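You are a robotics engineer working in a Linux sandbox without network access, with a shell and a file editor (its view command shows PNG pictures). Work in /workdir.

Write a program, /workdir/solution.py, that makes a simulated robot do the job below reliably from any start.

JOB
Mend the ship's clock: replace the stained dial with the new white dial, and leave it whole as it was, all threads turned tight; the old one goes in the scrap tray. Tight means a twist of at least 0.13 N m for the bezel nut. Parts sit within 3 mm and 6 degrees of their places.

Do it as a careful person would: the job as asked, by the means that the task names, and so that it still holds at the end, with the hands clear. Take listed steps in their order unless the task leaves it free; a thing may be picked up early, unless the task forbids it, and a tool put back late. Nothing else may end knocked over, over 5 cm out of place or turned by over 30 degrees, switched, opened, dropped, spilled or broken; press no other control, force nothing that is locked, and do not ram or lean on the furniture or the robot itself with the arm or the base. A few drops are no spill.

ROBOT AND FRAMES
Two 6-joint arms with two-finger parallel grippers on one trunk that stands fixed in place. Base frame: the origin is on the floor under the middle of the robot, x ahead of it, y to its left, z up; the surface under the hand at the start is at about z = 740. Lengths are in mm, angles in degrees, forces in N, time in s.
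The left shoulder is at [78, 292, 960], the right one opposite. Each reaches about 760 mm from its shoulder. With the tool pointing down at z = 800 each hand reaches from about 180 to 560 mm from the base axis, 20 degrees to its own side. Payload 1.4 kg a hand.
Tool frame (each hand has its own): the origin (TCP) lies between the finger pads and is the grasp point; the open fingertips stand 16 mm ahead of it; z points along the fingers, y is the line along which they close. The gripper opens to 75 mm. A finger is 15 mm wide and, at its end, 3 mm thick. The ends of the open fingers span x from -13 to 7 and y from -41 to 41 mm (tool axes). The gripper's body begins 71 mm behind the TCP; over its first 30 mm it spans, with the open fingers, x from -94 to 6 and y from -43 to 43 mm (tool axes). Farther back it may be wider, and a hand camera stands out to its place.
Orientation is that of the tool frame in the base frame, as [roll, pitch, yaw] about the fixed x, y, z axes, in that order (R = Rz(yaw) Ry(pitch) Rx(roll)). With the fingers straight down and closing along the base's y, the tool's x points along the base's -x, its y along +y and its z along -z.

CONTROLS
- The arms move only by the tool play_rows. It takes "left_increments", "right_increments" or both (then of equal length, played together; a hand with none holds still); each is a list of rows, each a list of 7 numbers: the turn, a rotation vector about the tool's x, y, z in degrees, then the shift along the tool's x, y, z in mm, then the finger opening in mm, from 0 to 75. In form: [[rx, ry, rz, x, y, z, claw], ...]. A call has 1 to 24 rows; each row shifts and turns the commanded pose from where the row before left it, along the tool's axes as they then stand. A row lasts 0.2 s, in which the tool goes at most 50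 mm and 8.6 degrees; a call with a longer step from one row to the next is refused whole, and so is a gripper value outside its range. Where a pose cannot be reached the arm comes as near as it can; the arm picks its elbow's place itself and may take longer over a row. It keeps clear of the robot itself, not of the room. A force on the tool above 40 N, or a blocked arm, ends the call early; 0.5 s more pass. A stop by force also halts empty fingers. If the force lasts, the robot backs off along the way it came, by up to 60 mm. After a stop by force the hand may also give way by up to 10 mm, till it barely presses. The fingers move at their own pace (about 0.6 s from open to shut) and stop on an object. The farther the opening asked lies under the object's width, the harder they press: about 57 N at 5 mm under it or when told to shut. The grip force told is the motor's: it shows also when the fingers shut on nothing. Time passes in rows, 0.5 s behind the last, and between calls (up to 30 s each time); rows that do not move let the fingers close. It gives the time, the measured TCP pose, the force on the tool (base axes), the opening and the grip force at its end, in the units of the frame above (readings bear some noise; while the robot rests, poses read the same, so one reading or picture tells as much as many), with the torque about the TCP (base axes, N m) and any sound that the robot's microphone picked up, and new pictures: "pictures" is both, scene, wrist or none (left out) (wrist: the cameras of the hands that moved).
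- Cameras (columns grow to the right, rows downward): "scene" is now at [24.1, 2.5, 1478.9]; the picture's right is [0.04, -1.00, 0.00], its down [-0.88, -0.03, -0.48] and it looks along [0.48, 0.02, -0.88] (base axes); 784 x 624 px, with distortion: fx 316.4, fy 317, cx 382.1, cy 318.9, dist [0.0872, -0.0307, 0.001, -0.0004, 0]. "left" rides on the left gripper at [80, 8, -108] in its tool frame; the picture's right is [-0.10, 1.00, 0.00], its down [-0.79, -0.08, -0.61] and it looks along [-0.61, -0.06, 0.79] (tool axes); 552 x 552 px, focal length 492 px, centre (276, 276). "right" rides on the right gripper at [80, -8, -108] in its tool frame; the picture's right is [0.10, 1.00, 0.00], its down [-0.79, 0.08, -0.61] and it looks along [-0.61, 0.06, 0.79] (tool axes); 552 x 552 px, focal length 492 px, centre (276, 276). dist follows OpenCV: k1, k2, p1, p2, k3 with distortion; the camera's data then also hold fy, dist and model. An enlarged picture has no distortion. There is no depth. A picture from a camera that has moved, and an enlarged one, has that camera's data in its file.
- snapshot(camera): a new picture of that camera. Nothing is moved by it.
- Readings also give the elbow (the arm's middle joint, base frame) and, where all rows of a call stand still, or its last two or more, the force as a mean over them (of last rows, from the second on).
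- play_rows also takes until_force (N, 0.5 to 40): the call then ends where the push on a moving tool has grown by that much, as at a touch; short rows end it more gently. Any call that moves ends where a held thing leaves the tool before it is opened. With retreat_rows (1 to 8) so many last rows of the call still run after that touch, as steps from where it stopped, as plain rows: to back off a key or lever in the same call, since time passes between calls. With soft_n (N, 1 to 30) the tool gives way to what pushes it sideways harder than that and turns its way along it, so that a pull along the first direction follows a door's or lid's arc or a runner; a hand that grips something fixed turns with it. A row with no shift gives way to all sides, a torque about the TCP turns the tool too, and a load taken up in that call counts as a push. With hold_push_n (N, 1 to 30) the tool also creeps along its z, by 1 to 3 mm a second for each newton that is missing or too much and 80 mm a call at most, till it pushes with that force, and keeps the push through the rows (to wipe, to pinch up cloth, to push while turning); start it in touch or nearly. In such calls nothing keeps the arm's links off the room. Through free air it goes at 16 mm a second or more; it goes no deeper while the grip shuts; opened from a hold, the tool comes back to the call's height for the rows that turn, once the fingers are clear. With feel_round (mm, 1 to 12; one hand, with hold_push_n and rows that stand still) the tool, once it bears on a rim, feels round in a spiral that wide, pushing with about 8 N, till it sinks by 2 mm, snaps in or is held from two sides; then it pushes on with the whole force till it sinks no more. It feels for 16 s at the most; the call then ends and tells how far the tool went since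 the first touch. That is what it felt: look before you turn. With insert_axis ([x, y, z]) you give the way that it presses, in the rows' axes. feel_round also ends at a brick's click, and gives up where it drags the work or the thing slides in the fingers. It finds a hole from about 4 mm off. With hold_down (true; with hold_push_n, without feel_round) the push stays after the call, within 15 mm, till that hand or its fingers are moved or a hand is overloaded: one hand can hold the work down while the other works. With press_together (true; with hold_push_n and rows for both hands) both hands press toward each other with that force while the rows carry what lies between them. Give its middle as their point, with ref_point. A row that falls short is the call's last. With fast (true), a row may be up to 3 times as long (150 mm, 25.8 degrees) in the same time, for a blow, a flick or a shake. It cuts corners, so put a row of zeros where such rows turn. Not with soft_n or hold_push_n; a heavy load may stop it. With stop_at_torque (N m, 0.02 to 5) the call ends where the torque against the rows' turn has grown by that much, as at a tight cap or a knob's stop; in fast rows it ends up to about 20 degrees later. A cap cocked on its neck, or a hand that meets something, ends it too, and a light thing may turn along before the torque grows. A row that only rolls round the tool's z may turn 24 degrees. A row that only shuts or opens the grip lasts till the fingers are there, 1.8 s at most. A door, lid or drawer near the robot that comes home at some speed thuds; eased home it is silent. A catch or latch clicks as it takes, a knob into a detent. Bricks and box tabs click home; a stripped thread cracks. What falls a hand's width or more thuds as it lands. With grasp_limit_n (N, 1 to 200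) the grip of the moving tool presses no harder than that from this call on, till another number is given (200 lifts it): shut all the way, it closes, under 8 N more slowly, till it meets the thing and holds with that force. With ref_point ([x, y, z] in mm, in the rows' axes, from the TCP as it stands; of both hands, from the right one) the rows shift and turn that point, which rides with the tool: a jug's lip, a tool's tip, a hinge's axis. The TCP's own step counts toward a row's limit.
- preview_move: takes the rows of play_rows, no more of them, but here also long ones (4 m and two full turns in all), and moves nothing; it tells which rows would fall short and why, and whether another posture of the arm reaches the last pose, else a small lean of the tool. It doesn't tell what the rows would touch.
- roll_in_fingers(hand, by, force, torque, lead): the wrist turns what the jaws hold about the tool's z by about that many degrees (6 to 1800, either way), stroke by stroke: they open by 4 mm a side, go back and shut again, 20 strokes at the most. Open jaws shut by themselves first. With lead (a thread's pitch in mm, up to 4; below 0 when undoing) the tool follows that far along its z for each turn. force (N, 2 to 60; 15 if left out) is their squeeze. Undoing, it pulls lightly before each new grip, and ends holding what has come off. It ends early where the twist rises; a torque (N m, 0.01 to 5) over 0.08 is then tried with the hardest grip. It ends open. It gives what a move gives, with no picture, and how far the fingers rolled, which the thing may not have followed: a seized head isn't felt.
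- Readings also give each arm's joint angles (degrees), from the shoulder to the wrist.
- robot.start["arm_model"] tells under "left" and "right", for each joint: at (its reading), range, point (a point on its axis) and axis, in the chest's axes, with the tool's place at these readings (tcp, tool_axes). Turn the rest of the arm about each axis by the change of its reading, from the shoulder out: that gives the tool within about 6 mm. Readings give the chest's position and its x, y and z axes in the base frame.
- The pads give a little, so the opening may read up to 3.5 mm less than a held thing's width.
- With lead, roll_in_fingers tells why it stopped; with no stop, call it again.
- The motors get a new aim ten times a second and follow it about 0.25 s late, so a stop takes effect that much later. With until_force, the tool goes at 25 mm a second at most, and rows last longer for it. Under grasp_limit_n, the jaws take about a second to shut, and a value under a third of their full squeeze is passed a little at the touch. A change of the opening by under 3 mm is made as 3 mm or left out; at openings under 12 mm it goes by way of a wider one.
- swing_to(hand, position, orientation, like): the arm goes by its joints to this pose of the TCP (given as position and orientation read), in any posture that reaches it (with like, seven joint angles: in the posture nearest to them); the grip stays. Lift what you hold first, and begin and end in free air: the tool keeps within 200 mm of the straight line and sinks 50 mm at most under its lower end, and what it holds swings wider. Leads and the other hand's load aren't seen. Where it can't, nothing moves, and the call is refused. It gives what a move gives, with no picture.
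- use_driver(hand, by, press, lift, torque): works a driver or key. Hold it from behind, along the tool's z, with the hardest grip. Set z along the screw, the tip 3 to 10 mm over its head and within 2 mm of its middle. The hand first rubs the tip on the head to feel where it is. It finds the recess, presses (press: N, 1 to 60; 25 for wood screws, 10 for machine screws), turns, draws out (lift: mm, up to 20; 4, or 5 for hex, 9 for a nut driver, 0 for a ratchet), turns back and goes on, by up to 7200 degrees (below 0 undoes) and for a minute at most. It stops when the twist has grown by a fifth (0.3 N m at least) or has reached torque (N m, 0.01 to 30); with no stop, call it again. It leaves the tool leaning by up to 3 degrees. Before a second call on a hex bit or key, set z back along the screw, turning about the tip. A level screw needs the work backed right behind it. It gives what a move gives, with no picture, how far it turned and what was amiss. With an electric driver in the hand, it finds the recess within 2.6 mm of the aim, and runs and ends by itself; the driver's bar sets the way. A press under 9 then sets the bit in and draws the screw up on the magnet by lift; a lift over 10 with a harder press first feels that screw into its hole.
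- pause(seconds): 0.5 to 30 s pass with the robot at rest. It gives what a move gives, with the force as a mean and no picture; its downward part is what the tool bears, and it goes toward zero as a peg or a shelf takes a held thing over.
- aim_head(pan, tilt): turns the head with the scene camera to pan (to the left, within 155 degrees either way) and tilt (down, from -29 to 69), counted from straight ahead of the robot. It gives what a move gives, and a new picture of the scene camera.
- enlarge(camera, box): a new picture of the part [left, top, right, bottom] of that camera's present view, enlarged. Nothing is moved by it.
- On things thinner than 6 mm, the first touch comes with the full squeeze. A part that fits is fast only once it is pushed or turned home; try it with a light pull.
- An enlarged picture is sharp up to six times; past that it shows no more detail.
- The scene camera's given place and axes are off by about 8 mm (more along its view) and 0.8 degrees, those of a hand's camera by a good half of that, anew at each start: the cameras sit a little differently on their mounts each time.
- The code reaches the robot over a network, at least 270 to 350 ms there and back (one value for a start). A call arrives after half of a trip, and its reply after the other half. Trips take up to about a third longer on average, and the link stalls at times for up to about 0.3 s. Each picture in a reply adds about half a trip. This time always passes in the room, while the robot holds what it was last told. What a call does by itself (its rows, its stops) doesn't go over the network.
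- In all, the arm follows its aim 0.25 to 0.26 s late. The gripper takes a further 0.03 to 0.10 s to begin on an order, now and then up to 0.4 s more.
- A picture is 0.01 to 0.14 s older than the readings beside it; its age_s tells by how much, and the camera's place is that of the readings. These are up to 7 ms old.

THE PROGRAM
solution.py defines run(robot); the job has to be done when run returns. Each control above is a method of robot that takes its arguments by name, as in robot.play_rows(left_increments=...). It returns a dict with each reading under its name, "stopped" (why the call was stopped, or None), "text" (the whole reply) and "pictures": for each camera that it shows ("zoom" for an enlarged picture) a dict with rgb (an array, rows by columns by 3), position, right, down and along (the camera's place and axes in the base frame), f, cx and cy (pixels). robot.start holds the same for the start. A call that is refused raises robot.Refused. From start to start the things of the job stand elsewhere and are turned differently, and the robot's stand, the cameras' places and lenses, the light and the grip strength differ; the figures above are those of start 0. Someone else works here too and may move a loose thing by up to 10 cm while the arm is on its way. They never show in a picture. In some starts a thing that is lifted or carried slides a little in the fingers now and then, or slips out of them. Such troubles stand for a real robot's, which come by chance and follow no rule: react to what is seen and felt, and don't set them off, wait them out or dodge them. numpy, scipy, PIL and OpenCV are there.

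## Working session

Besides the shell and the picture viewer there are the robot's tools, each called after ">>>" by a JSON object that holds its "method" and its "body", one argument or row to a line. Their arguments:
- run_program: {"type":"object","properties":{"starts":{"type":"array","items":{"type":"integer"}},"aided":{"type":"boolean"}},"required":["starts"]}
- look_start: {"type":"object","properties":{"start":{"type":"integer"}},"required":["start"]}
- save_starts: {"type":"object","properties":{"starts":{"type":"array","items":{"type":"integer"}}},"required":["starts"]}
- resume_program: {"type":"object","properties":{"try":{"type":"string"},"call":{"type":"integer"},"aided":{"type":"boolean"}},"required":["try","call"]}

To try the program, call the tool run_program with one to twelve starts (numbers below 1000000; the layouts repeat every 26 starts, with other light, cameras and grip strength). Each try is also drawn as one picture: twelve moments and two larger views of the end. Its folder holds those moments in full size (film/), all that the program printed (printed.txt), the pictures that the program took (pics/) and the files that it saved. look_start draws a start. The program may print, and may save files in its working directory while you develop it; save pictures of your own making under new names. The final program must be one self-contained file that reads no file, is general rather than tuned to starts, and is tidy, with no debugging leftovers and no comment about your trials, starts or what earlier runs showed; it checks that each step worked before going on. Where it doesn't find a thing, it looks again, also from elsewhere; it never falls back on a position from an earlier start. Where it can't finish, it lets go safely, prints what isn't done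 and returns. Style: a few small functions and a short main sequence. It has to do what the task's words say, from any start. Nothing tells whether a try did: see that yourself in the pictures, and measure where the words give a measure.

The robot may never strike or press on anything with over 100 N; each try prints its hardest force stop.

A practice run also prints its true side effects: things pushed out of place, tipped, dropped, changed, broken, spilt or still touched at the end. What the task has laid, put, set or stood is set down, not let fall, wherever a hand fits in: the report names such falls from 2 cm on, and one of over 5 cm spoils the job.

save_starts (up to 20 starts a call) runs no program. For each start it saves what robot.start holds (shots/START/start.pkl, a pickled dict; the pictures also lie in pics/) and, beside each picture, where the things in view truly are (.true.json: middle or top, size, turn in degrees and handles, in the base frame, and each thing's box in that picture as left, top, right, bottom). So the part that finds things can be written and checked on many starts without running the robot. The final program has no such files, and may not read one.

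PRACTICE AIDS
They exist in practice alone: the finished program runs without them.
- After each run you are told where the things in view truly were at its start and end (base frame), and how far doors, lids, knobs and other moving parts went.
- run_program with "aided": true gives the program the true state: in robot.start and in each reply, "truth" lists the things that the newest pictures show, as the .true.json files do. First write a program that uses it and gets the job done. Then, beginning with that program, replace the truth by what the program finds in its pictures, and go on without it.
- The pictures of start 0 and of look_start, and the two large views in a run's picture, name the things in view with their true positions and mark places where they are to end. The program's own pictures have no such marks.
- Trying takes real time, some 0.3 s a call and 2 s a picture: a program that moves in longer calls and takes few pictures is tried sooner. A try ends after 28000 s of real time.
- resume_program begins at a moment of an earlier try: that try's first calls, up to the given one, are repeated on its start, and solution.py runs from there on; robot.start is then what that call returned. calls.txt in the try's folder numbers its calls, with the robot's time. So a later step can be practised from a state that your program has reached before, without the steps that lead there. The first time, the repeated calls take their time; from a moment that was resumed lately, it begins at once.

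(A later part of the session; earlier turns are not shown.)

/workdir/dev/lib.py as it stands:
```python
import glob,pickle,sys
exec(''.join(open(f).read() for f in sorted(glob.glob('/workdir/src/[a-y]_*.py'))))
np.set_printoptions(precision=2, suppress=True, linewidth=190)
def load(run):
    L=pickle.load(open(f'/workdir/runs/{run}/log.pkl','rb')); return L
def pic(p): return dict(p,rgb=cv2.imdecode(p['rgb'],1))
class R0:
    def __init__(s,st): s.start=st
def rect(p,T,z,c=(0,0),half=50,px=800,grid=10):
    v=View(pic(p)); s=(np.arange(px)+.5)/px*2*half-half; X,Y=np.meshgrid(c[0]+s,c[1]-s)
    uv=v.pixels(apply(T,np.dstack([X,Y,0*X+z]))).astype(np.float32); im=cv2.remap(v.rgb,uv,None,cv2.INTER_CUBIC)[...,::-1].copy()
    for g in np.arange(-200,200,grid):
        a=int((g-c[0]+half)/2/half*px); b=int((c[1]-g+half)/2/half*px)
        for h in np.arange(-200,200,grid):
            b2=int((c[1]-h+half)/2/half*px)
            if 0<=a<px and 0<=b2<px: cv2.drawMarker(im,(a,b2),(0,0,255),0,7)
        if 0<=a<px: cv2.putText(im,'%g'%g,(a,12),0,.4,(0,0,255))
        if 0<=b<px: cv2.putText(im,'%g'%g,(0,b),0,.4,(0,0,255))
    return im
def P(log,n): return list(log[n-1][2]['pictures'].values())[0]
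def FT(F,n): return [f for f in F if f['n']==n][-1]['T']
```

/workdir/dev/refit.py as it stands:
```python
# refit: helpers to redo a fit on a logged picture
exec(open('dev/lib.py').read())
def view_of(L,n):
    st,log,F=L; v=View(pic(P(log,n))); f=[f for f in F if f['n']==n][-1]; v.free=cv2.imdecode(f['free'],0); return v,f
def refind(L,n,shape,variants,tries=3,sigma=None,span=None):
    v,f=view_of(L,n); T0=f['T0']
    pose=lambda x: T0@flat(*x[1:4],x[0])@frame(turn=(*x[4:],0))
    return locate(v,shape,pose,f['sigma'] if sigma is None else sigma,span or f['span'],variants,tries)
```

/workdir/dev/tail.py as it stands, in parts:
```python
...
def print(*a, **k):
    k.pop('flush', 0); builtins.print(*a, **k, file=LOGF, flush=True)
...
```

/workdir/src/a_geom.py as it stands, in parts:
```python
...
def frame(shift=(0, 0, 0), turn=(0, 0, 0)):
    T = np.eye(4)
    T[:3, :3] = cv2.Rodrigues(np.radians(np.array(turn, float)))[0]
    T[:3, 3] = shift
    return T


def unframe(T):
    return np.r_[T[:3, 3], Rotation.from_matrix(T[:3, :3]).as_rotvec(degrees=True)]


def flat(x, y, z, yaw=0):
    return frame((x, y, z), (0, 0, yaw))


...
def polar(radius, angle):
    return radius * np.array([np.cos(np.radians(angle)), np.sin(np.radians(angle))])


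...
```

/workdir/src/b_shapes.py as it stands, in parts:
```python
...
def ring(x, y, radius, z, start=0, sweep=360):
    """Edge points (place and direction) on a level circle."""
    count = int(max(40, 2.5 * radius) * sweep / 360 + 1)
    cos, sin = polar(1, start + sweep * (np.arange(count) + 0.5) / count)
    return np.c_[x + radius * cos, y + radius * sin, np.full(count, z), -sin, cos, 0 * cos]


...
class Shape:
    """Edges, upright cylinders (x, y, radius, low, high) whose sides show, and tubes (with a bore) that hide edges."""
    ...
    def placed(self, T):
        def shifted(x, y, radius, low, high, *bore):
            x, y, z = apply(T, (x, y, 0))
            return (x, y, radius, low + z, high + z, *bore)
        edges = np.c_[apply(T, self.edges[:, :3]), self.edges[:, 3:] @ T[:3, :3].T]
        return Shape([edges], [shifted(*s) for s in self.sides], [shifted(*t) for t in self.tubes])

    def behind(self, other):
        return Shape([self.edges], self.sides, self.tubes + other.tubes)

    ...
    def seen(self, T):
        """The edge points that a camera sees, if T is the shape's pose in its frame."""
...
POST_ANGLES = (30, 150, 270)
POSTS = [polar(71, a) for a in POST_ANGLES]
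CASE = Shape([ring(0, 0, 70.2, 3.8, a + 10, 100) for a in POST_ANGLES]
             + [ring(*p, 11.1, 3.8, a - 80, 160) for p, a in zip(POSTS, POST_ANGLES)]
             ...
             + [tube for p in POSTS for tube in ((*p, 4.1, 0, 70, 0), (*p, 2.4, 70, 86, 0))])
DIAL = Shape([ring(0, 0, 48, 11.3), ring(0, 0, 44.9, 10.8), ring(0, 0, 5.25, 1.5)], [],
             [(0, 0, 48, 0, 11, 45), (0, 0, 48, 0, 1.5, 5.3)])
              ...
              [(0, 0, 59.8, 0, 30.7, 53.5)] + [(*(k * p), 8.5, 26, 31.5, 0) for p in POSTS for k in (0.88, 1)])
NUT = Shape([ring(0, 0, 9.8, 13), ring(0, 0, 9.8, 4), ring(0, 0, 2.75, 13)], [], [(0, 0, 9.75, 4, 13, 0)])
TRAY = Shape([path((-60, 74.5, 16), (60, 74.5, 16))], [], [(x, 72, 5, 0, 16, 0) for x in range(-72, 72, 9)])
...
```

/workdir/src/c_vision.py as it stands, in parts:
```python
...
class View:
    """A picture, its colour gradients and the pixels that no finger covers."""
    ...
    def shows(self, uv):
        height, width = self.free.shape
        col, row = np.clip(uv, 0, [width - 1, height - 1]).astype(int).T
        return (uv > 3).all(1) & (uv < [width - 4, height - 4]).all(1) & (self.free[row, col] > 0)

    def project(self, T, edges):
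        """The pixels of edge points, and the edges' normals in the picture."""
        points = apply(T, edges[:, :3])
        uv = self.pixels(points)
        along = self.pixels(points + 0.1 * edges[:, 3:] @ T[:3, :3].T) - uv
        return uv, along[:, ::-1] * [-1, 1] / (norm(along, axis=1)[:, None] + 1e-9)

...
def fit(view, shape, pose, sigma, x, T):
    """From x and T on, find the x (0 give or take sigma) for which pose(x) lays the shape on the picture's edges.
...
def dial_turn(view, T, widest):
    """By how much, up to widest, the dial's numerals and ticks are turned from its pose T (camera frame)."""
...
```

```bash
cd /workdir && for s in 0 11 6; do echo == $s; grep "PULL\|TWIST\|LEVER\|heard" runs/018_start$s/log.txt | sed 's/tip \[/[/; s/head [-0-9.]* //; s/ w .*//' | cut -c1-170; done; for s in 0 11 6 8 3 16; do grep "take bezel h\|lift bezel h" runs/018_start$s/log.txt | cut -c1-220; done
```

```text
== 0
[124 357s 1174r] PULL minute hand 6 h=0.1 [379.24  76.37  57.88] z [ 0.26 -0.24] aim-read [-0.34 -0.96  5.95] F [0.8, -1.4, -1.8] T [0.06, 0.0, -0.02]
[125 358s 1180r] PULL minute hand 9 h=0.3 [378.8   76.74  58.06] z [ 0.14 -0.16] aim-read [ 0.15 -1.15  8.78] F [-0.2, 0.6, -3.3] T [0.06, -0.1, -0.1]
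[126 360s 1187r] PULL minute hand 12 h=0.5 [378.62  76.71  58.25] z [ 0.05 -0.17] aim-read [ 0.15 -1.35 11.61] F [0.1, 0.0, -4.8] T [0.08, 0.0, -0.03]
[127 361s 1194r] PULL minute hand 15 h=0.9 [378.67  76.73  58.65] z [ 0.05 -0.17] aim-read [ 0.24 -1.14 14.23] F [-0.3, 0.1, -5.9] T [0.09, -0.04, -0.09]
   [128 play_rows] heard: pop
[128 362s 1201r] PULL minute hand 18 h=6.3 [377.86  77.11  64.07] z [-0.16 -0.11] aim-read [ 1.03 -1.44 11.76] F [-0.8, 0.6, -3.0] T [-0.05, -0.06, -0.05]
[144 390s 1283r] PULL hour hand 6 h=0.2 [379.04  76.63  50.03] z [ 0.15 -0.07] aim-read [ 0.17 -0.78  5.86] F [1.4, -0.5, -2.2] T [0.08, 0.03, 0.0]
[145 392s 1289r] PULL hour hand 9 h=0.0 [378.45  76.96  49.88] z [-0.05  0.04] aim-read [ 0.57 -1.28  8.99] F [-4.8, 0.6, -4.7] T [-0.04, -0.02, 0.05]
[146 393s 1293r] PULL hour hand 12 h=0.3 [378.42  76.82  50.2 ] z [ 0.01 -0.04] aim-read [ 0.67 -1.08 11.72] F [0.3, -0.6, -5.9] T [-0.01, 0.08, 0.01]
[147 394s 1300r] PULL hour hand 15 h=0.4 [378.37  76.98  50.28] z [-0.05  0.04] aim-read [ 0.87 -0.98 14.64] F [-0.3, -0.9, -7.2] T [-0.03, 0.05, 0.02]
[148 395s 1306r] PULL hour hand 18 h=0.5 [378.3   77.04  50.38] z [-0.05  0.04] aim-read [ 0.77 -1.28 17.57] F [0.1, -1.2, -7.3] T [-0.01, 0.1, -0.01]
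[149 397s 1313r] PULL hour hand 21 h=0.6 [378.47  77.25  50.48] z [0.03 0.1 ] aim-read [ 0.77 -1.28 20.5 ] F [-0.7, -0.7, -9.5] T [-0.04, 0.09, 0.03]
   [150 play_rows] heard: pop
[150 398s 1318r] PULL hour hand 24 h=21.7 [382.09  75.6   71.58] z [ 0.89 -0.39] aim-read [-2.83 -0.08  2.43] F [3.7, -2.8, -1.5] T [0.01, -0.02, 0.05]
== 11
[123 350s 1149r] PULL minute hand 6 h=-0.1 [321.44  52.79  58.25] z [-0.15  0.05] aim-read [-0.18 -1.17  6.04] F [-4.6, 3.8, -4.2] T [0.0, -0.03, -0.02]
   [124 play_rows] heard: pop
[124 351s 1155r] PULL minute hand 9 h=4.5 [322.35  52.02  62.83] z [-0.15  0.05] aim-read [-0.87 -0.18  4.46] F [1.0, -0.8, -1.9] T [-0.01, -0.03, 0.01]
[140 380s 1240r] PULL hour hand 6 h=0.1 [321.26  53.96  49.22] z [-0.51  0.5 ] aim-read [-0.03 -1.3   5.84] F [-4.4, 2.7, -2.9] T [0.06, -0.12, 0.06]
[141 381s 1246r] PULL hour hand 9 h=0.2 [321.17  54.06  49.32] z [-0.51  0.5 ] aim-read [ 0.08 -1.41  8.76] F [-3.3, 2.5, -5.2] T [0.02, -0.12, 0.07]
[142 382s 1252r] PULL hour hand 12 h=0.3 [321.05  54.27  49.4 ] z [-0.6   0.52] aim-read [ 0.18 -1.61 11.68] F [-3.0, 2.6, -6.9] T [0.09, -0.14, 0.12]
[143 384s 1257r] PULL hour hand 15 h=0.5 [320.99  54.08  49.57] z [-0.8   0.55] aim-read [ 0.19 -1.42 14.5 ] F [-3.0, 3.1, -7.7] T [0.03, -0.17, 0.06]
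[144 385s 1263r] PULL hour hand 18 h=0.6 [320.79  54.02  49.65] z [-0.9   0.57] aim-read [ 0.39 -1.32 17.42] F [-2.3, 3.1, -8.4] T [0.04, -0.14, 0.11]
[145 386s 1267r] PULL hour hand 21 h=0.7 [320.97  54.07  49.76] z [-0.92  0.48] aim-read [ 0.2  -1.43 20.34] F [-1.8, 2.5, -10.4] T [0.03, -0.16, 0.1]
[146 387s 1272r] PULL hour hand 24 h=0.9 [321.01  54.07  49.93] z [-1.    0.59] aim-read [ 0.3  -1.23 23.16] F [-2.8, 2.3, -12.9] T [0.08, -0.14, 0.16]
[147 390s 1289r] TWIST h=1.3 [319.39  55.76  50.42] z [-1.71  0.94] aim-read [ 1.6  -2.93 22.56] F [-1.2, 1.6, -11.3] T [0.06, -0.11, -0.08]
[153 399s 1329r] LEVER grip [320.68  54.53  46.2 ] z [-0.61 -0.24] aim-read [-0.59  1.55 -6.81] F [-0.71, -0.94, 3.99] T [0.03, -0.04, 0.0]
   [155 play_rows] heard: pop
[155 401s 1346r] LEVER 4 [320.42  54.24  45.94] z [-1.01 -3.87] aim-read [-0.28  1.91 -6.05] F [-1.6, -0.9, 4.9] T [0.0, -0.05, 0.0]
   [157 play_rows] heard: snap
   [166 play_rows] heard: pop
== 6
[150 412s 1433r] PULL minute hand 6 h=0.3 [262.02  93.64  59.27] z [1.17 0.93] aim-read [1.72 0.43 5.69] F [3.2, 0.1, -3.3] T [-0.08, 0.2, -0.09]
[151 413s 1441r] PULL minute hand 9 h=0.4 [261.7   93.77  59.37] z [1.13 1.02] aim-read [2.03 0.32 8.59] F [1.1, 3.5, -6.9] T [-0.11, 0.16, -0.16]
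[152 414s 1448r] PULL minute hand 12 h=0.6 [261.95  93.95  59.58] z [1.27 0.97] aim-read [ 1.84  0.11 11.39] F [2.7, -0.3, -5.2] T [-0.07, 0.16, -0.15]
   [153 play_rows] heard: pop
[153 416s 1454r] PULL minute hand 15 h=7.5 [259.79  95.44  66.44] z [0.98 1.3 ] aim-read [ 3.94 -1.19  7.49] F [1.6, 0.8, -0.9] T [-0.05, -0.06, -0.04]
[170 449s 1546r] PULL hour hand 6 h=0.4 [263.44  94.62  49.38] z [0.12 0.31] aim-read [ 0.96 -0.29  5.64] F [-0.6, -1.8, -1.2] T [0.08, 0.05, 0.05]
[171 450s 1552r] PULL hour hand 9 h=0.5 [263.39  94.39  49.48] z [0.11 0.32] aim-read [ 0.84 -0.04  8.57] F [-1.2, -2.7, -2.8] T [0.08, 0.01, 0.01]
[172 452s 1558r] PULL hour hand 12 h=0.7 [263.24  94.25  49.69] z [0.05 0.24] aim-read [ 1.02  0.02 11.39] F [-0.5, -2.3, -3.6] T [0.06, 0.02, 0.03]
[173 453s 1565r] PULL hour hand 15 h=0.9 [263.12  94.15  49.91] z [-0.02  0.17] aim-read [ 0.89  0.17 14.21] F [-1.1, -2.3, -4.8] T [0.13, 0.0, 0.03]
[174 454s 1572r] PULL hour hand 18 h=1.1 [263.32  94.2   50.06] z [-0.14 -0.12] aim-read [ 0.77  0.02 17.12] F [-1.1, -3.4, -6.8] T [0.15, -0.01, 0.06]
   [175 play_rows] heard: pop
[175 456s 1579r] PULL hour hand 21 h=16.3 [263.04  93.97  65.22] z [-0.09  0.09] aim-read [0.04 0.97 4.84] F [-4.9, -8.9, -1.0] T [0.07, -0.02, -0.01]
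[108 328s 1077r] take bezel held[ 0. -0.] h=0.0 tip [329.3   49.05  70.15] head -62.3 z [-0.1  -0.61] aim-read [-0.99 -0.99 -2.39] F [0.76, -0.95, 0.8] T [0.04, -0.1, 0.0] w 5.8 57.1
[110 330s 1094r] lift bezel held[1.51 1.92] h=19.8 tip [327.6   51.03  90.95] head -62.6 z [-0.85 -0.19] aim-read [ 0.82 -2.49 10.16] F [-0.6, -0.3, -4.4] T [-0.05, 0.08, -0.01] w 5.8 57.0
[107 322s 1058r] take bezel held[ 0. -0.] h=0.0 tip [353.71  99.67  67.81] head -34.8 z [-0.12 -0.24] aim-read [-3.06  0.45 -0.17] F [1.46, -1.43, 1.1] T [0.0, -0.15, -0.2] w 6.0 50.2
[109 325s 1073r] lift bezel held[ 1.24 -0.37] h=19.4 tip [354.83 101.15  88.04] head -35.1 z [-0.61  0.63] aim-read [-1.71 -2.02 10.68] F [-4.7, 1.3, -3.8] T [0.16, -0.11, 0.03] w 6.0 49.7
[134 383s 1336r] take bezel held[0. 0.] h=0.0 tip [220.25  56.82  70.64] head -51.0 z [1.48 0.89] aim-read [6.39 0.71 0.73] F [-0.21, 0.52, 0.4] T [-0.04, 0.0, 0.08] w 6.0 57.6
[136 385s 1357r] lift bezel held[-0.76  3.58] h=19.8 tip [216.96  58.38  90.98] head -50.9 z [1.48 1.03] aim-read [ 3.92 -0.99 10.63] F [0.9, 1.1, -3.3] T [-0.18, 0.14, -0.04] w 5.8 58.4
[109 334s 1074r] take bezel held[-0. -0.] h=0.0 tip [396.8  138.6   70.87] head -27.3 z [-0.25 -0.01] aim-read [-0.15  0.69  0.23] F [-2.51, 1.19, 0.55] T [-0.1, -0.12, -0.2] w 6.1 50.7
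[111 345s 1121r] take bezel held[0. 0.] h=-0.0 tip [418.77  89.05  70.  ] head -28.1 z [0.11 0.43] aim-read [-3.4  -1.14  0.05] F [1.62, -0.24, 0.06] T [-0.12, -0.05, -0.19] w 6.5 58.9
[121 359s 1243r] take bezel held[-0. -0.] h=0.0 tip [455.04 115.67  68.74] head 40.6 z [-0.43 -0.34] aim-read [1.71 2.44 0.2 ] F [-2.57, 0.8, 0.18] T [0.01, -0.12, 0.04] w 5.9 54.4
```

```bash
cd /workdir && for s in 11 6; do echo == $s; awk '/SHOT bare/{p=1} p' runs/018_start$s/log.txt | grep -v "^  File\|^    [a-z~^]\|^ *[~^]" | cut -c1-230 | tail -32; done; tail -30 runs/018_start0/log.txt | grep -v "^  File\|^    [a-z~^]\|^ *[~^]" | cut -c1-200
```

```text
== 11
[203 487s 1590r] SHOT bare
[203 487s 1590r] [('clock case', [317, 56, 783], -76, 0), ('white dial', [438, 275, 745], -23, 0), ('glazed bezel', [294, 227, 756], -46, 0), ('hour hand', [241, -101, 744], -29, 0), ('minute hand', [521, 165, 744], -45, 0), ('sta
      fit@205 q=0.88 n=219 [ 0.04 -0.   -0.02 -0.01  0.04 -0.02  0.02  0.08 -0.09]
[206 492s 1600r] SHOT bare
[206 492s 1600r] [('clock case', [317, 56, 783], -76, 0), ('white dial', [438, 275, 745], -23, 0), ('glazed bezel', [294, 227, 756], -46, 0), ('hour hand', [241, -101, 744], -29, 0), ('minute hand', [521, 165, 744], -45, 0), ('sta
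      fit@208 q=0.94 n=117 [-0.01 -0.01 -0.   -0.01  0.03 -0.01 -0.03 -0.14  0.03]
[209 496s 1610r] SHOT bare
[209 496s 1610r] [('clock case', [317, 56, 783], -76, 0), ('white dial', [438, 275, 745], -23, 0), ('glazed bezel', [294, 227, 756], -46, 0), ('hour hand', [241, -101, 744], -29, 0), ('minute hand', [521, 165, 744], -45, 0), ('sta
      fit@211 q=0.83 n=275 [-0.08  3.97 -2.05 -3.41  0.33 -0.29]
[211 501s 1616r] spy white dial tip [406.72 274.31 135.33] head -3.7 z [ 9.74 -0.72] aim-read [-2.31  0.96  4.67] F [3.29, -0.22, 0.5] T [-0.02, 0.06, 0.03] w 74.9 0.1
      fit@213 q=0.79 n=215 [-1.04 -0.66 -1.3  -2.22  0.49  0.17]
[213 504s 1625r] spy white dial tip [448.33 315.98  39.7 ] head 6.0 z [0.75 0.26] aim-read [-4.76  0.5  -0.24] F [0.3, 0.3, -0.2] T [-0.01, 0.0, 0.0] w 14.2 0.1
      fit@215 q=0.77 n=178 [-0.98 -0.2  -0.91 -1.18  0.3   0.56]
[215 507s 1631r] spy white dial tip [440.7  316.06  17.5 ] head 6.3 z [-0.06  0.38] aim-read [-4.27  1.02 -1.58] F [-0.9, -1.1, 0.4] T [-0.04, 0.04, -0.08] w 14.2 0.1
[218 512s 1644r] take white dial held[0.64 0.12] h=-45.2 tip [440.93 315.96   1.22] head 6.2 z [-0.45  0.25] aim-read [-2.91  0.81 -0.45] F [-2.29, -0.18, 1.51] T [0.0, -0.09, 0.0] w 2.6 49.9
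      fit@220 q=0.77 n=131 [ 0.    1.12  1.38  0.08  0.11 -0.19]
[220 515s 1653r] lift white dial held[0.68 0.19] h=-18.5 tip [443.12 315.88  27.81] head 6.4 z [-0.75  0.22] aim-read [-2.25  0.48  7.4 ] F [0.8, 0.5, -1.5] T [0.01, -0.03, -0.04] w 2.6 50.1
      fit@222 q=0.79 n=131 [-0.   -0.11  0.01  0.39 -0.05 -0.11]
      fit@223 q=0.69 n=159 [ 0.01  0.01  0.01  0.03 -0.02  0.04  0.06  0.09 -0.03]
      fit@225 q=0.78 n=131 [ 0.   -0.27  0.04  0.4  -0.01  0.34]
      fit@226 q=0.68 n=178 [ 0.    0.    0.01  0.05 -0.07  0.    0.03  0.15 -0.01]
[228 527s 1695r] hover white dial held[-0.02 -0.1 ] h=21.7 tip [352.57  87.01  66.79] head -48.8 z [-0.18 -0.16] aim-read [-4.27 -0.4   2.5 ] F [0.5, 0.1, -1.1] T [0.03, -0.02, 0.02] w 2.6 50.0
[229 530s 1707r] sink white dial held[-0.38 -0.63] h=3.9 tip [353.46  86.07  49.13] head -48.4 z [ 0.35 -0.52] aim-read [-4.66  0.73 -9.27] F [0.81, -0.68, 6.82] T [-0.15, -0.13, 0.0] w 2.6 50.3
   [230 play_rows] the left tool went since the first touch: [0.2, -0.2, -0.4]
[230 548s 1774r] feel white dial held[-0.72 -1.02] h=3.4 tip [353.68  85.49  48.62] head -48.1 z [ 0.75 -0.85] aim-read [0. 0. 0.] F [-0.89, 0.87, 9.6] T [-0.32, -0.26, -0.18] w 2.6 49.9
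Traceback (most recent call last):
<run_path>.Trouble: the white dial does not go home

[230 548s 1774r] end
== 6
      fit@223 q=0.91 n=275 [-1.5  -2.25  2.76 -6.8  -0.07  0.57]
[223 552s 1806r] spy white dial tip [ 359.   -113.32  140.76] head 32.3 z [8.19 5.4 ] aim-read [-0.8   2.56 -0.76] F [-2.81, -1.58, -0.73] T [-0.02, -0.01, 0.06] w 74.6 0.1
      fit@225 q=0.88 n=222 [-0.44  0.71  1.1  -0.98 -0.38  0.88]
[225 556s 1816r] spy white dial tip [ 432.59 -100.5    37.49] head 66.6 z [-0.08  0.11] aim-read [-0.84 -2.85 -2.29] F [-0.3, 0.5, 1.3] T [-0.01, 0.01, 0.0] w 14.4 0.0
      fit@227 q=0.77 n=189 [ 2.22 -0.07  0.34 -1.31 -0.65  0.64]
[227 559s 1823r] spy white dial tip [ 430.96 -103.66   16.95] head 67.0 z [-0.82 -0.32] aim-read [ 0.03 -2.27 -3.07] F [0.4, 0.5, 0.9] T [0.01, 0.01, -0.03] w 14.4 0.0
[230 565s 1836r] take white dial held[-0.15  1.06] h=-45.3 tip [ 433.55 -103.21    2.12] head 66.4 z [-0.65 -0.18] aim-read [-0.74 -0.37 -1.37] F [1.49, 1.09, 0.1] T [0.03, -0.02, 0.0] w 2.9 58.3
      fit@232 q=0.73 n=142 [0.   1.71 1.74 0.05 0.58 0.64]
[232 568s 1850r] lift white dial held[1.29 2.01] h=-18.7 tip [ 429.45 -105.37   28.31] head 66.3 z [-1.35 -0.52] aim-read [3.99 1.66 8.03] F [-2.9, -1.8, -1.5] T [0.04, -0.04, 0.06] w 2.9 57.9
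      fit@234 q=0.82 n=141 [-0.   -0.06 -0.   -0.06 -0.1  -0.05]
      fit@235 q=0.91 n=61 [-0.02  0.04 -0.02 -0.   -0.02 -0.26 -0.25  0.02 -0.01]
      fit@237 q=0.76 n=141 [ 0.   -0.05  0.34 -0.03  0.62  0.24]
      fit@238 q=0.71 n=91 [ 0.1   0.03  0.01 -0.07  0.03 -0.05 -0.01 -0.11  0.21]
[240 582s 1901r] hover white dial held[ 0.03 -0.25] h=23.3 tip [228.68  64.28  71.77] head -45.4 z [-0.23 -0.68] aim-read [ 0.13  0.66 -0.32] F [0.4, 0.3, 0.0] T [-0.04, 0.02, 0.0] w 2.9 57.8
[241 585s 1914r] sink white dial held[ 0.24 -0.46] h=0.3 tip [229.36  64.92  48.5 ] head -45.5 z [-0.02 -0.48] aim-read [-0.1  -0.05 -8.54] F [0.13, -0.02, 4.67] T [0.07, -0.1, -0.06] w 2.9 58.5
[243 589s 1927r] release white dial
[243 589s 1927r] [('white dial', [268, 104, 792], -95, 3), ('glazed bezel', [422, 259, 756], -49, 0), ('hour hand', [289, -70, 744], -100, 0), ('minute hand', [452, 104, 744], -57, 0)]
[243 589s 1927r] INSTALLED white dial
      fit@245 q=0.92 n=182 [-0.31  3.97 -0.27 -3.15 -0.1   0.36]
[245 594s 1940r] spy hour hand tip [268.97 -87.44  38.54] head 44.9 z [-0.13 -0.13] aim-read [ 1.17  0.47 -2.47] F [-0.5, -1.1, 0.7] T [0.01, 0.02, -0.05] w 22.8 0.1
      fit@247 q=0.80 n=180 [ 0.06 -0.73  0.03 -1.29 -0.16  0.23]
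[247 597s 1945r] spy hour hand tip [273.45 -86.68  11.21] head 44.9 z [-0.35 -0.33] aim-read [ 0.46  1.34 -0.6 ] F [-1.4, -0.3, 1.2] T [0.02, 0.01, -0.07] w 22.8 0.1
[250 603s 1960r] take hour hand held[-0.28  0.04] h=-48.3 tip [274.12 -84.23   0.61] head 44.5 z [-0.2   0.22] aim-read [-1.07 -0.28 -0.53] F [-1.18, -1.08, 1.03] T [0.0, -0.06, -0.03] w 11.5 58.1
      fit@252 q=0.80 n=122 [-0.27  0.45 -0.1  -0.04 -0.01  0.18]
[252 606s 1971r] lift hour hand held[-0.85  0.57] h=-21.5 tip [272.42 -85.98  27.46] head 44.5 z [-0.63 -0.2 ] aim-read [1.6  1.57 4.31] F [0.2, -0.8, -1.0] T [-0.02, 0.01, 0.01] w 11.5 57.9
      fit@254 q=0.80 n=124 [ 0.09 -0.18 -0.13  0.13  0.13 -0.1 ]
      fit@255 q=0.57 n=454 [-0.04 -0.03 -0.01 -0.03  0.48  0.27 -0.04  0.02 -0.12]
      fit@255 q=0.56 n=455 [-0.28 -1.2  -0.01 -0.    0.47  0.19 -0.14  0.01 -0.  ]
Traceback (most recent call last):
<run_path>.Trouble: the clock is not in its place

[255 610s 1991r] end
      fit@170 q=0.84 n=301 [ 0.02  0.   -0.01 -0.1  -0.04  0.07  0.22 -0.05  0.03]
      fit@172 q=0.88 n=255 [ 0.04  0.06 -0.03 -0.14  0.03 -0.09  0.05 -0.02  0.02]
[175 446s 1439r] take stained dial held[-0.  0.] h=-0.0 tip [336.62  57.36  46.03] head -248.0 z [ 0.09 -0.17] aim-read [-0.52  1.39 -1.55] F [-1.04, -3.13, 0.29] T [-0.02, 0.16, -0.28] w 3.2 56.9
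      fit@177 q=0.78 n=148 [ 0.   -0.66 -0.81 -0.35  0.28  0.13]
[177 449s 1450r] lift stained dial held[-0.42  0.05] h=28.9 tip [336.11  56.8   75.74] head -247.9 z [-0.27 -0.63] aim-read [0.22 0.49 4.31] F [0.2, 0.7, -0.8] T [-0.01, 0.04, 0.0] w 3.2 56.5
      fit@179 q=0.80 n=147 [ 0.    0.18 -0.08 -0.08 -0.31  0.24]
      fit@180 q=0.48 n=81 [  1.43 -36.24 -11.22  -1.36  -0.09   0.06]
Traceback (most recent call last):
<run_path>.Trouble: the scrap tray is not in its place

[180 454s 1470r] end
```

```bash
cd /workdir && python ov.py 018_start11 4 450 202 r203 205 r206 208 r209 225 226 && cp tmp/a.png tmp/n0.png; python ov.py 018_start6 3 450 235 238 255 && cp tmp/a.png tmp/n1.png;  python ov.py 018_start0 1 450 180 && python - <<'E'
import cv2,numpy as np
cv2.imwrite('tmp/a.png',np.vstack([cv2.imread('tmp/n0.png'),np.hstack([cv2.imread('tmp/n1.png'),cv2.imread('tmp/a.png')])]))
E
```

```text
(no output)
```

View /workdir/tmp/a.png

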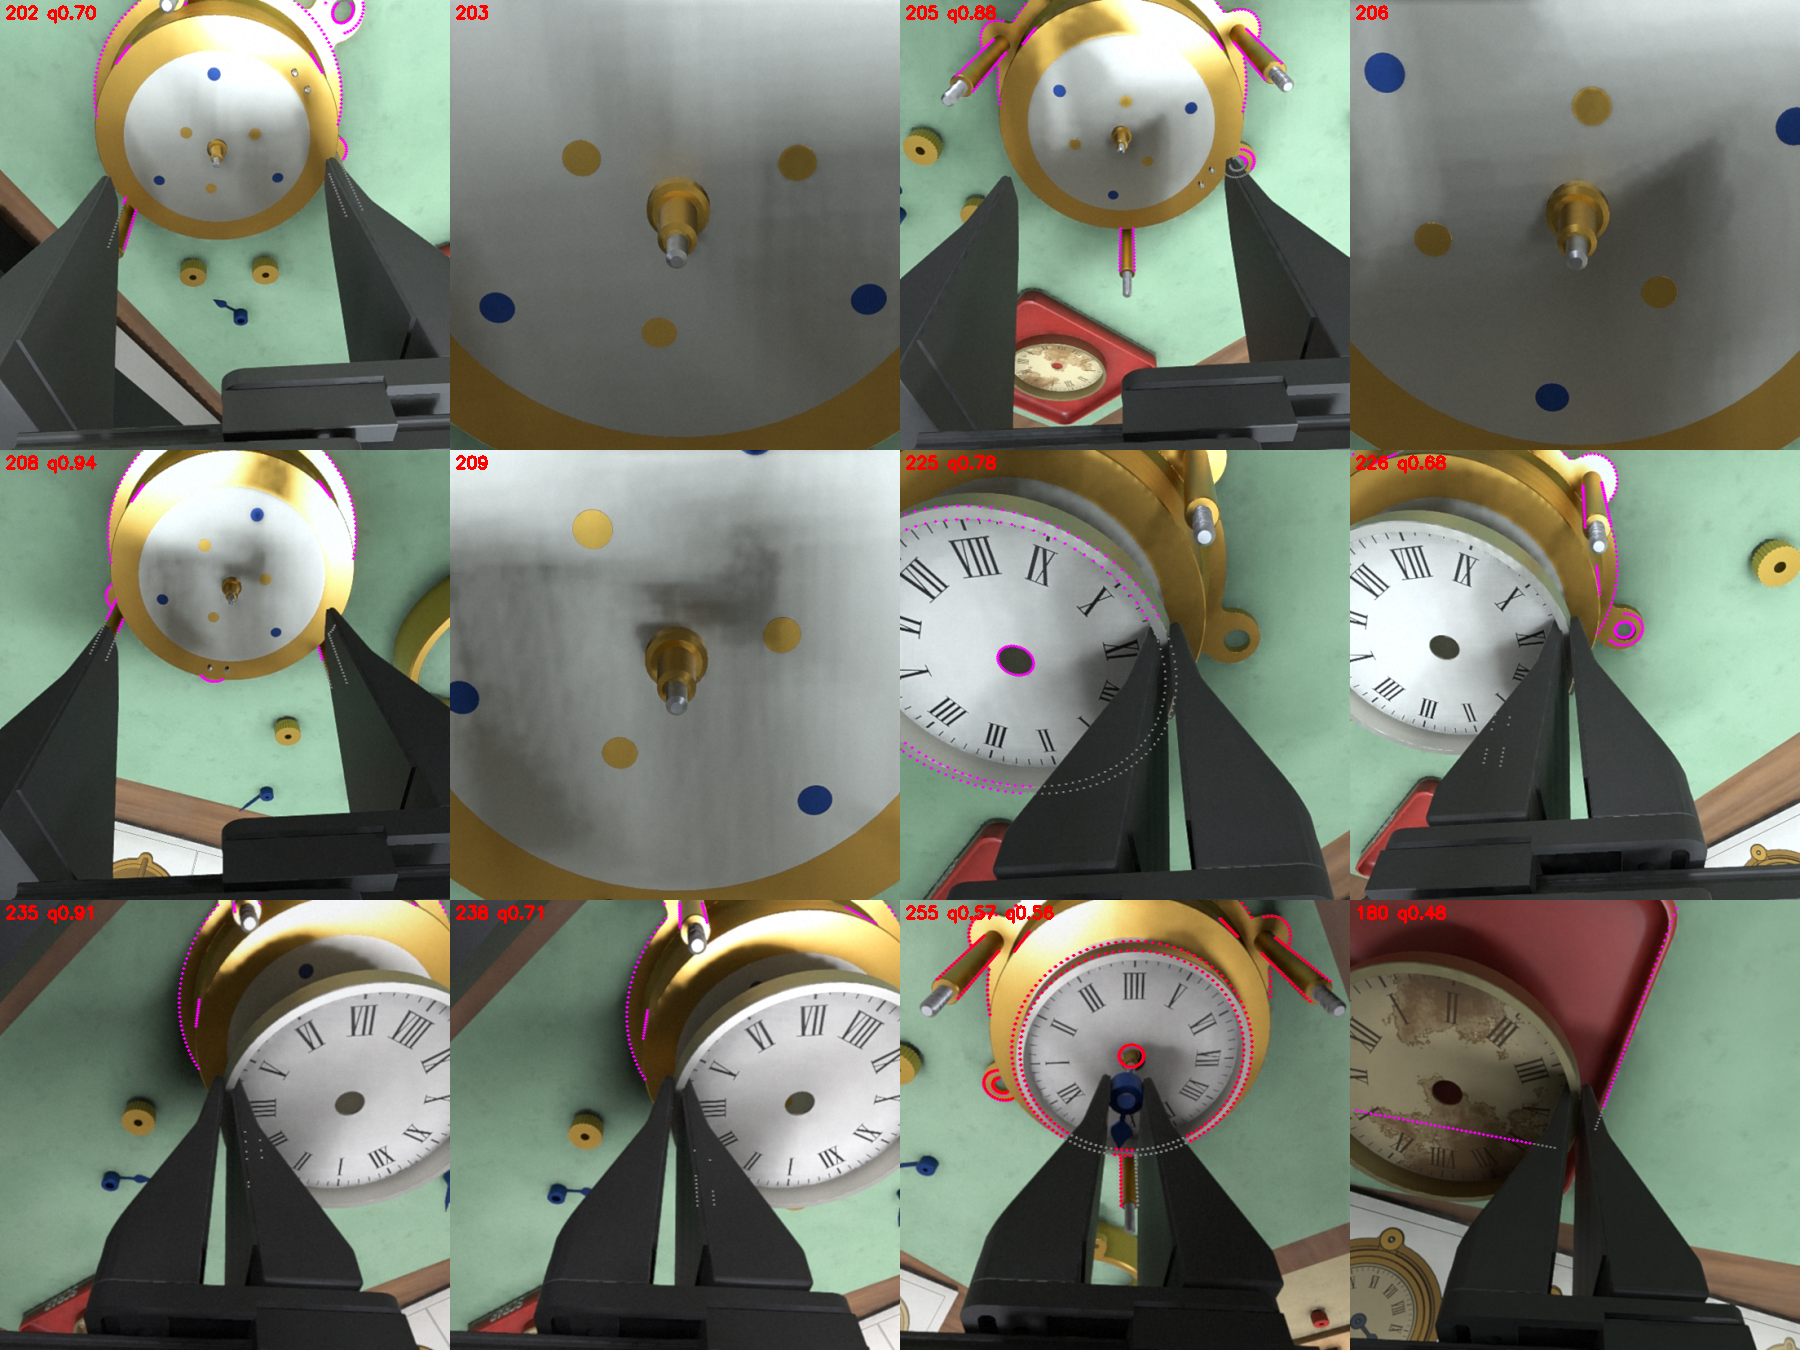

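```bash
cd /workdir && cat > tmp/r1.py <<'E'
exec(open('dev/refit.py').read())
st,log,F=load('018_start11')
def zoomT(n):
    a=View(pic(P(log,n-1))); b=View(pic(P(log,n))); return inv(b.camera)@a.camera@FT(F,n-1)
ims=[rect(P(log,205),FT(F,205),44,(0,0),65,600,10),rect(P(log,206),zoomT(206),44,(0,0),10,600,1),rect(P(log,209),zoomT(209),47,(0,0),10,600,1),
 rect(P(log,208),FT(F,208),44,(0,50),10,600,2),rect(P(log,202),FT(F,202),44,(0,50),10,600,2),rect(P(log,205),FT(F,205),70,POSTS[2],16,600,2)]
cv2.imwrite('tmp/a.png',np.vstack([np.hstack(ims[:3]),np.hstack(ims[3:])]))
for n in (202,205,208): print(inv(FT(F,n))[:3,3])
E
python tmp/r1.py
```

```text
[-67.52  64.02 225.55]
[-78.43 -39.06 228.27]
[ 14.22 -86.49 228.23]
```

View /workdir/tmp/a.png

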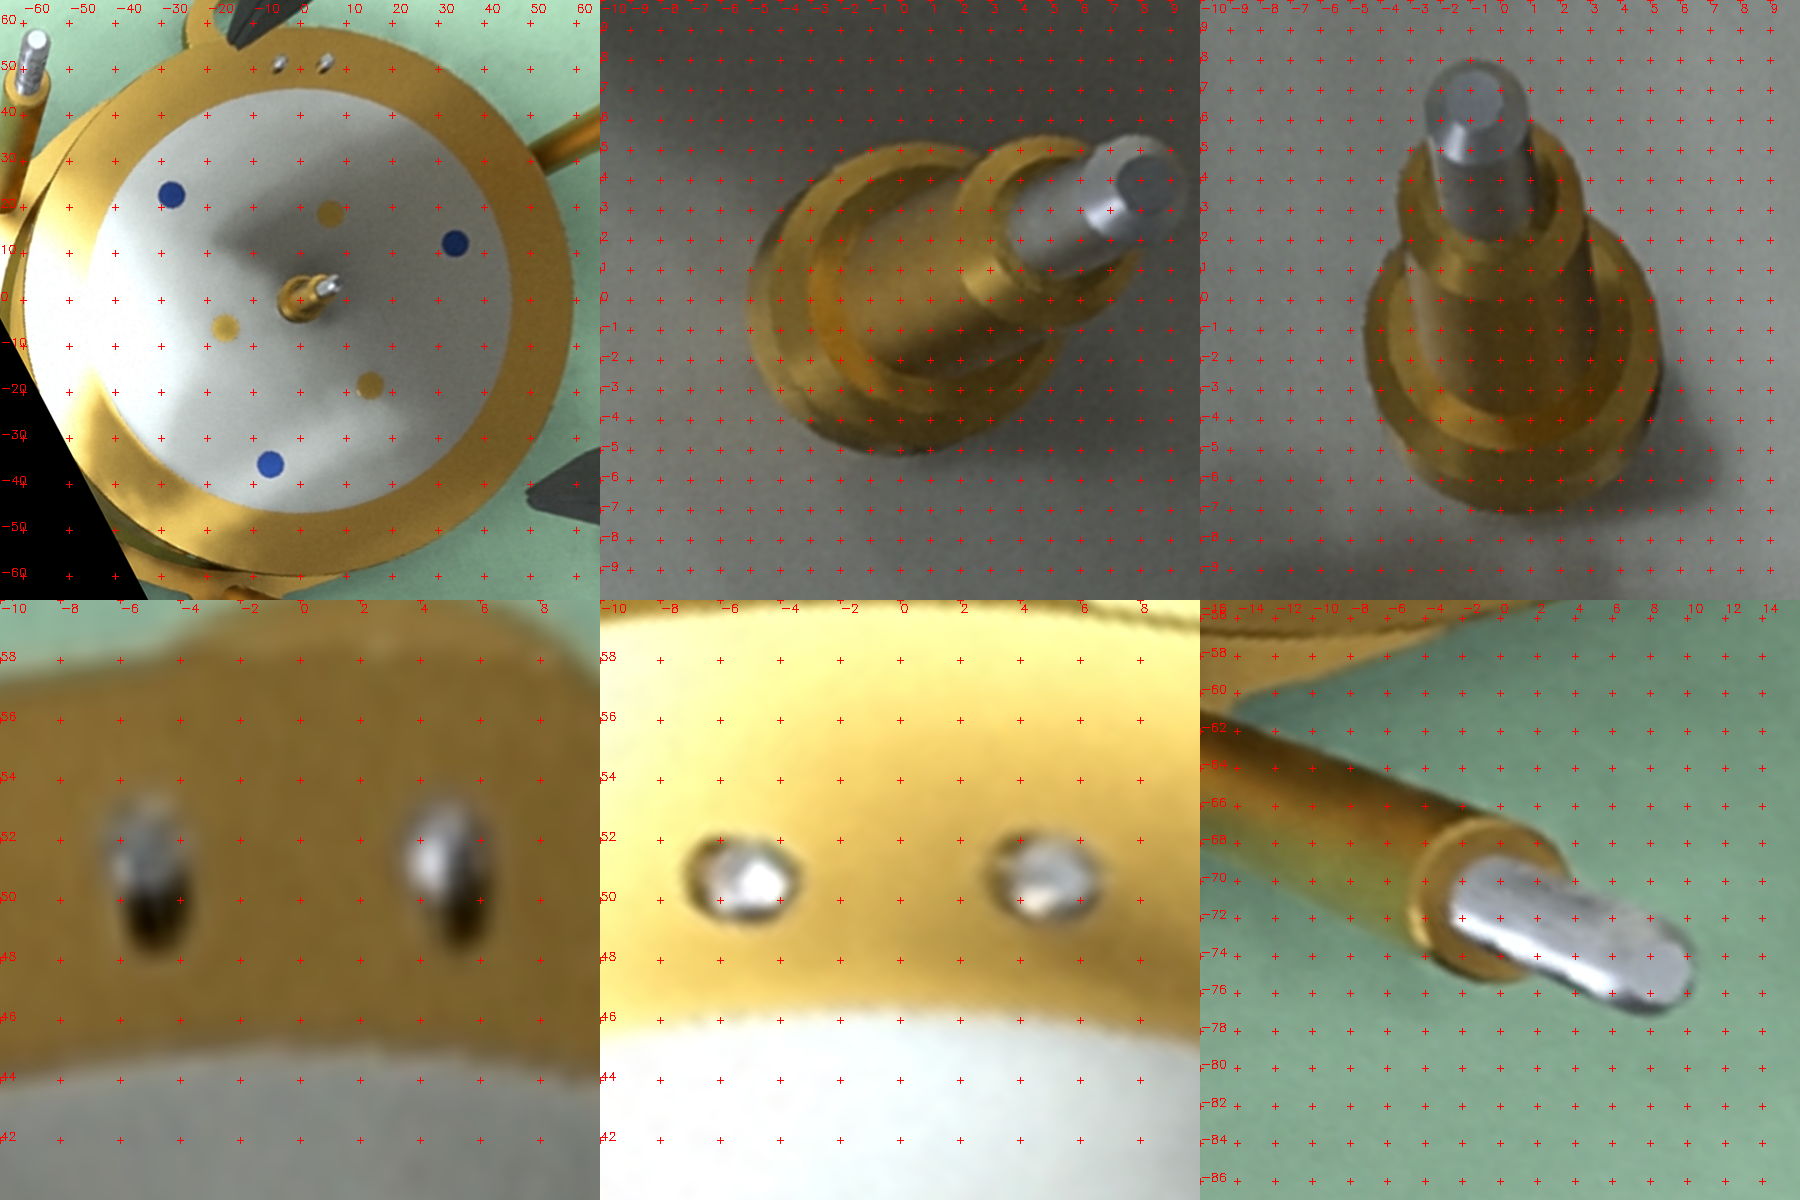

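```bash
cd /workdir && python - <<'E'
s=open('src/b_shapes.py').read()
a=s.index("CASE = Shape("); b=s.index("DIAL = Shape(")
s=s[:a]+'''DOTS = [polar(36, a) for a in (20, 140, 260)] + [(6.5, 18.6), (-16, -6), (15, -18.5)]
CASE = Shape([ring(0, 0, 70.2, 3.8, a + 10, 100) for a in POST_ANGLES]
             + [ring(*p, 11.1, 3.8, a - 80, 160) for p, a in zip(POSTS, POST_ANGLES)]
             + [ring(0, 82.7, 10, 3.8, -30, 240), ring(0, 82.7, 5, 3.8), ring(0, 0, 59.7, 43.9), ring(0, 0, 46, 44.1)]
             + [ring(*p, 3, 44.1)[::2] for p in DOTS] + [ring(*p, 4, 69.8)[::2] for p in POSTS],
             [(0, 0, 60, 10, 43)] + [side for p in POSTS for side in ((*p, 4.05, 8, 68), (*p, 2.45, 72, 85))],
             [(0, 0, 69.3, 0, 3.5, 0), (0, 0, 59.8, 0, 44, 0), (0, 82.7, 9.5, 0, 3.5, 5.5)]
             + [tube for p in POSTS for tube in ((*p, 4.1, 0, 70, 0), (*p, 2.4, 70, 86, 0))])
'''+s[b:]
s=s.replace("[(0, 0, 9.75, 4, 13, 0)])","[(0, 0, 9.75, 4, 13, 0), (0, 0, 6, 0, 4, 0)])")
open('src/b_shapes.py','w').write(s)
E
cat > tmp/r1.py <<'E'
exec(open('dev/refit.py').read())
ims=[]
def free_fit(v,shape,T0,sigma=(3,3,3,3,3,3)):
    pose=lambda x: T0@flat(*x[1:4],x[0])@frame(turn=(*x[4:],0))
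    q,x=fit(v,shape,pose,sigma,np.zeros(6),T0); return q,x,pose(x)
def draw(v,sh,T,im=None,c=(255,0,255)):
    im=cv2.resize(v.rgb[...,::-1],None,fx=1.5,fy=1.5) if im is None else im
    uv=v.project(T,sh.seen(T))[0]
    for u in uv[v.shows(uv)]: cv2.circle(im,tuple(int(x*16) for x in (u+.5)*1.5-.5),12,c,-1,cv2.LINE_AA,4)
    return im
for run,ns in (('018_start11',(202,205,208)),):
    L=load(run)
    for n in ns:
        v,f=view_of(L,n); print(n,*free_fit(v,CASE,f['T'])[:2])
for run,pairs in (('018_start11',((222,223),(225,226))),('018_start6',((234,235),(237,238)))):
    L=load(run)
    for a,b in pairs:
        va,fa=view_of(L,a); vb,fb=view_of(L,b); Td=inv(vb.camera)@va.camera@fa['T']
        t=dial_turn(va,fa['T'],20); Td=Td@flat(0,0,0,t)
        sh=CASE.behind(DIAL.placed(inv(fb['T'])@Td)); q,x,Tc=free_fit(vb,sh,fb['T'],(2,2,2,2,.3,.3))
        q2,x2,Td2=free_fit(vb,DIAL,Td,(.01,2,2,1,2,2)); t2=dial_turn(vb,Td2,20)
        print(run,b,'case q %.2f'%q,x,'old rel',unframe(inv(fb['T'])@Td),'new rel',unframe(inv(Tc)@Td),'same pic',unframe(inv(Tc)@Td2@flat(0,0,0,t2)))
        if b in (226,238): ims.append(draw(vb,DIAL,Td2,draw(vb,sh,Tc),(0,0,255)))
cv2.imwrite('tmp/a.png',np.hstack(ims))
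E
python tmp/r1.py
```

```text
202 0.8044392284631832 [ 0.21 -0.11  0.08  0.01 -0.37 -0.55]
205 0.8738388802091638 [ 0.28 -0.06 -0.03 -0.02  0.23 -0.05]
208 0.7989361531943754 [ 0.43  0.06 -0.14 -0.64  0.53  0.31]
018_start11 223 case q 0.62 [ 0.42 -0.28  0.09  0.68  0.16  0.02] old rel [ 3.17  3.93 79.01  0.07 -0.2  -0.01] new rel [ 3.45  4.04 78.32 -0.09 -0.22 -0.42] same pic [ 2.74  4.55 78.43 -0.3   0.02 -0.31]
018_start11 226 case q 0.60 [-0.12 -0.04 -0.22 -0.61  0.16  0.02] old rel [-2.01  0.95 71.23  0.01  0.35 -0.04] new rel [-1.99  1.36 71.84 -0.15  0.34  0.07] same pic [-2.17  1.36 71.9  -0.42  0.64  0.07]
018_start6 235 case q 0.68 [ 0.21 -0.21 -0.44  0.04  0.1  -0.02] old rel [ 2.08  2.02 80.46  0.31  0.15 -0.2 ] new rel [ 2.33  2.6  80.42  0.21  0.17 -0.41] same pic [ 2.36  2.76 80.6   0.77  0.17 -0.34]
018_start6 238 case q 0.57 [ 0.09 -0.03  0.09 -0.04 -0.03 -0.06] old rel [-0.69  0.65 71.03  0.23  0.19 -0.32] new rel [-0.6   0.52 71.07  0.26  0.24 -0.42] same pic [-0.56  0.49 71.14  0.3   0.13 -0.38]
```

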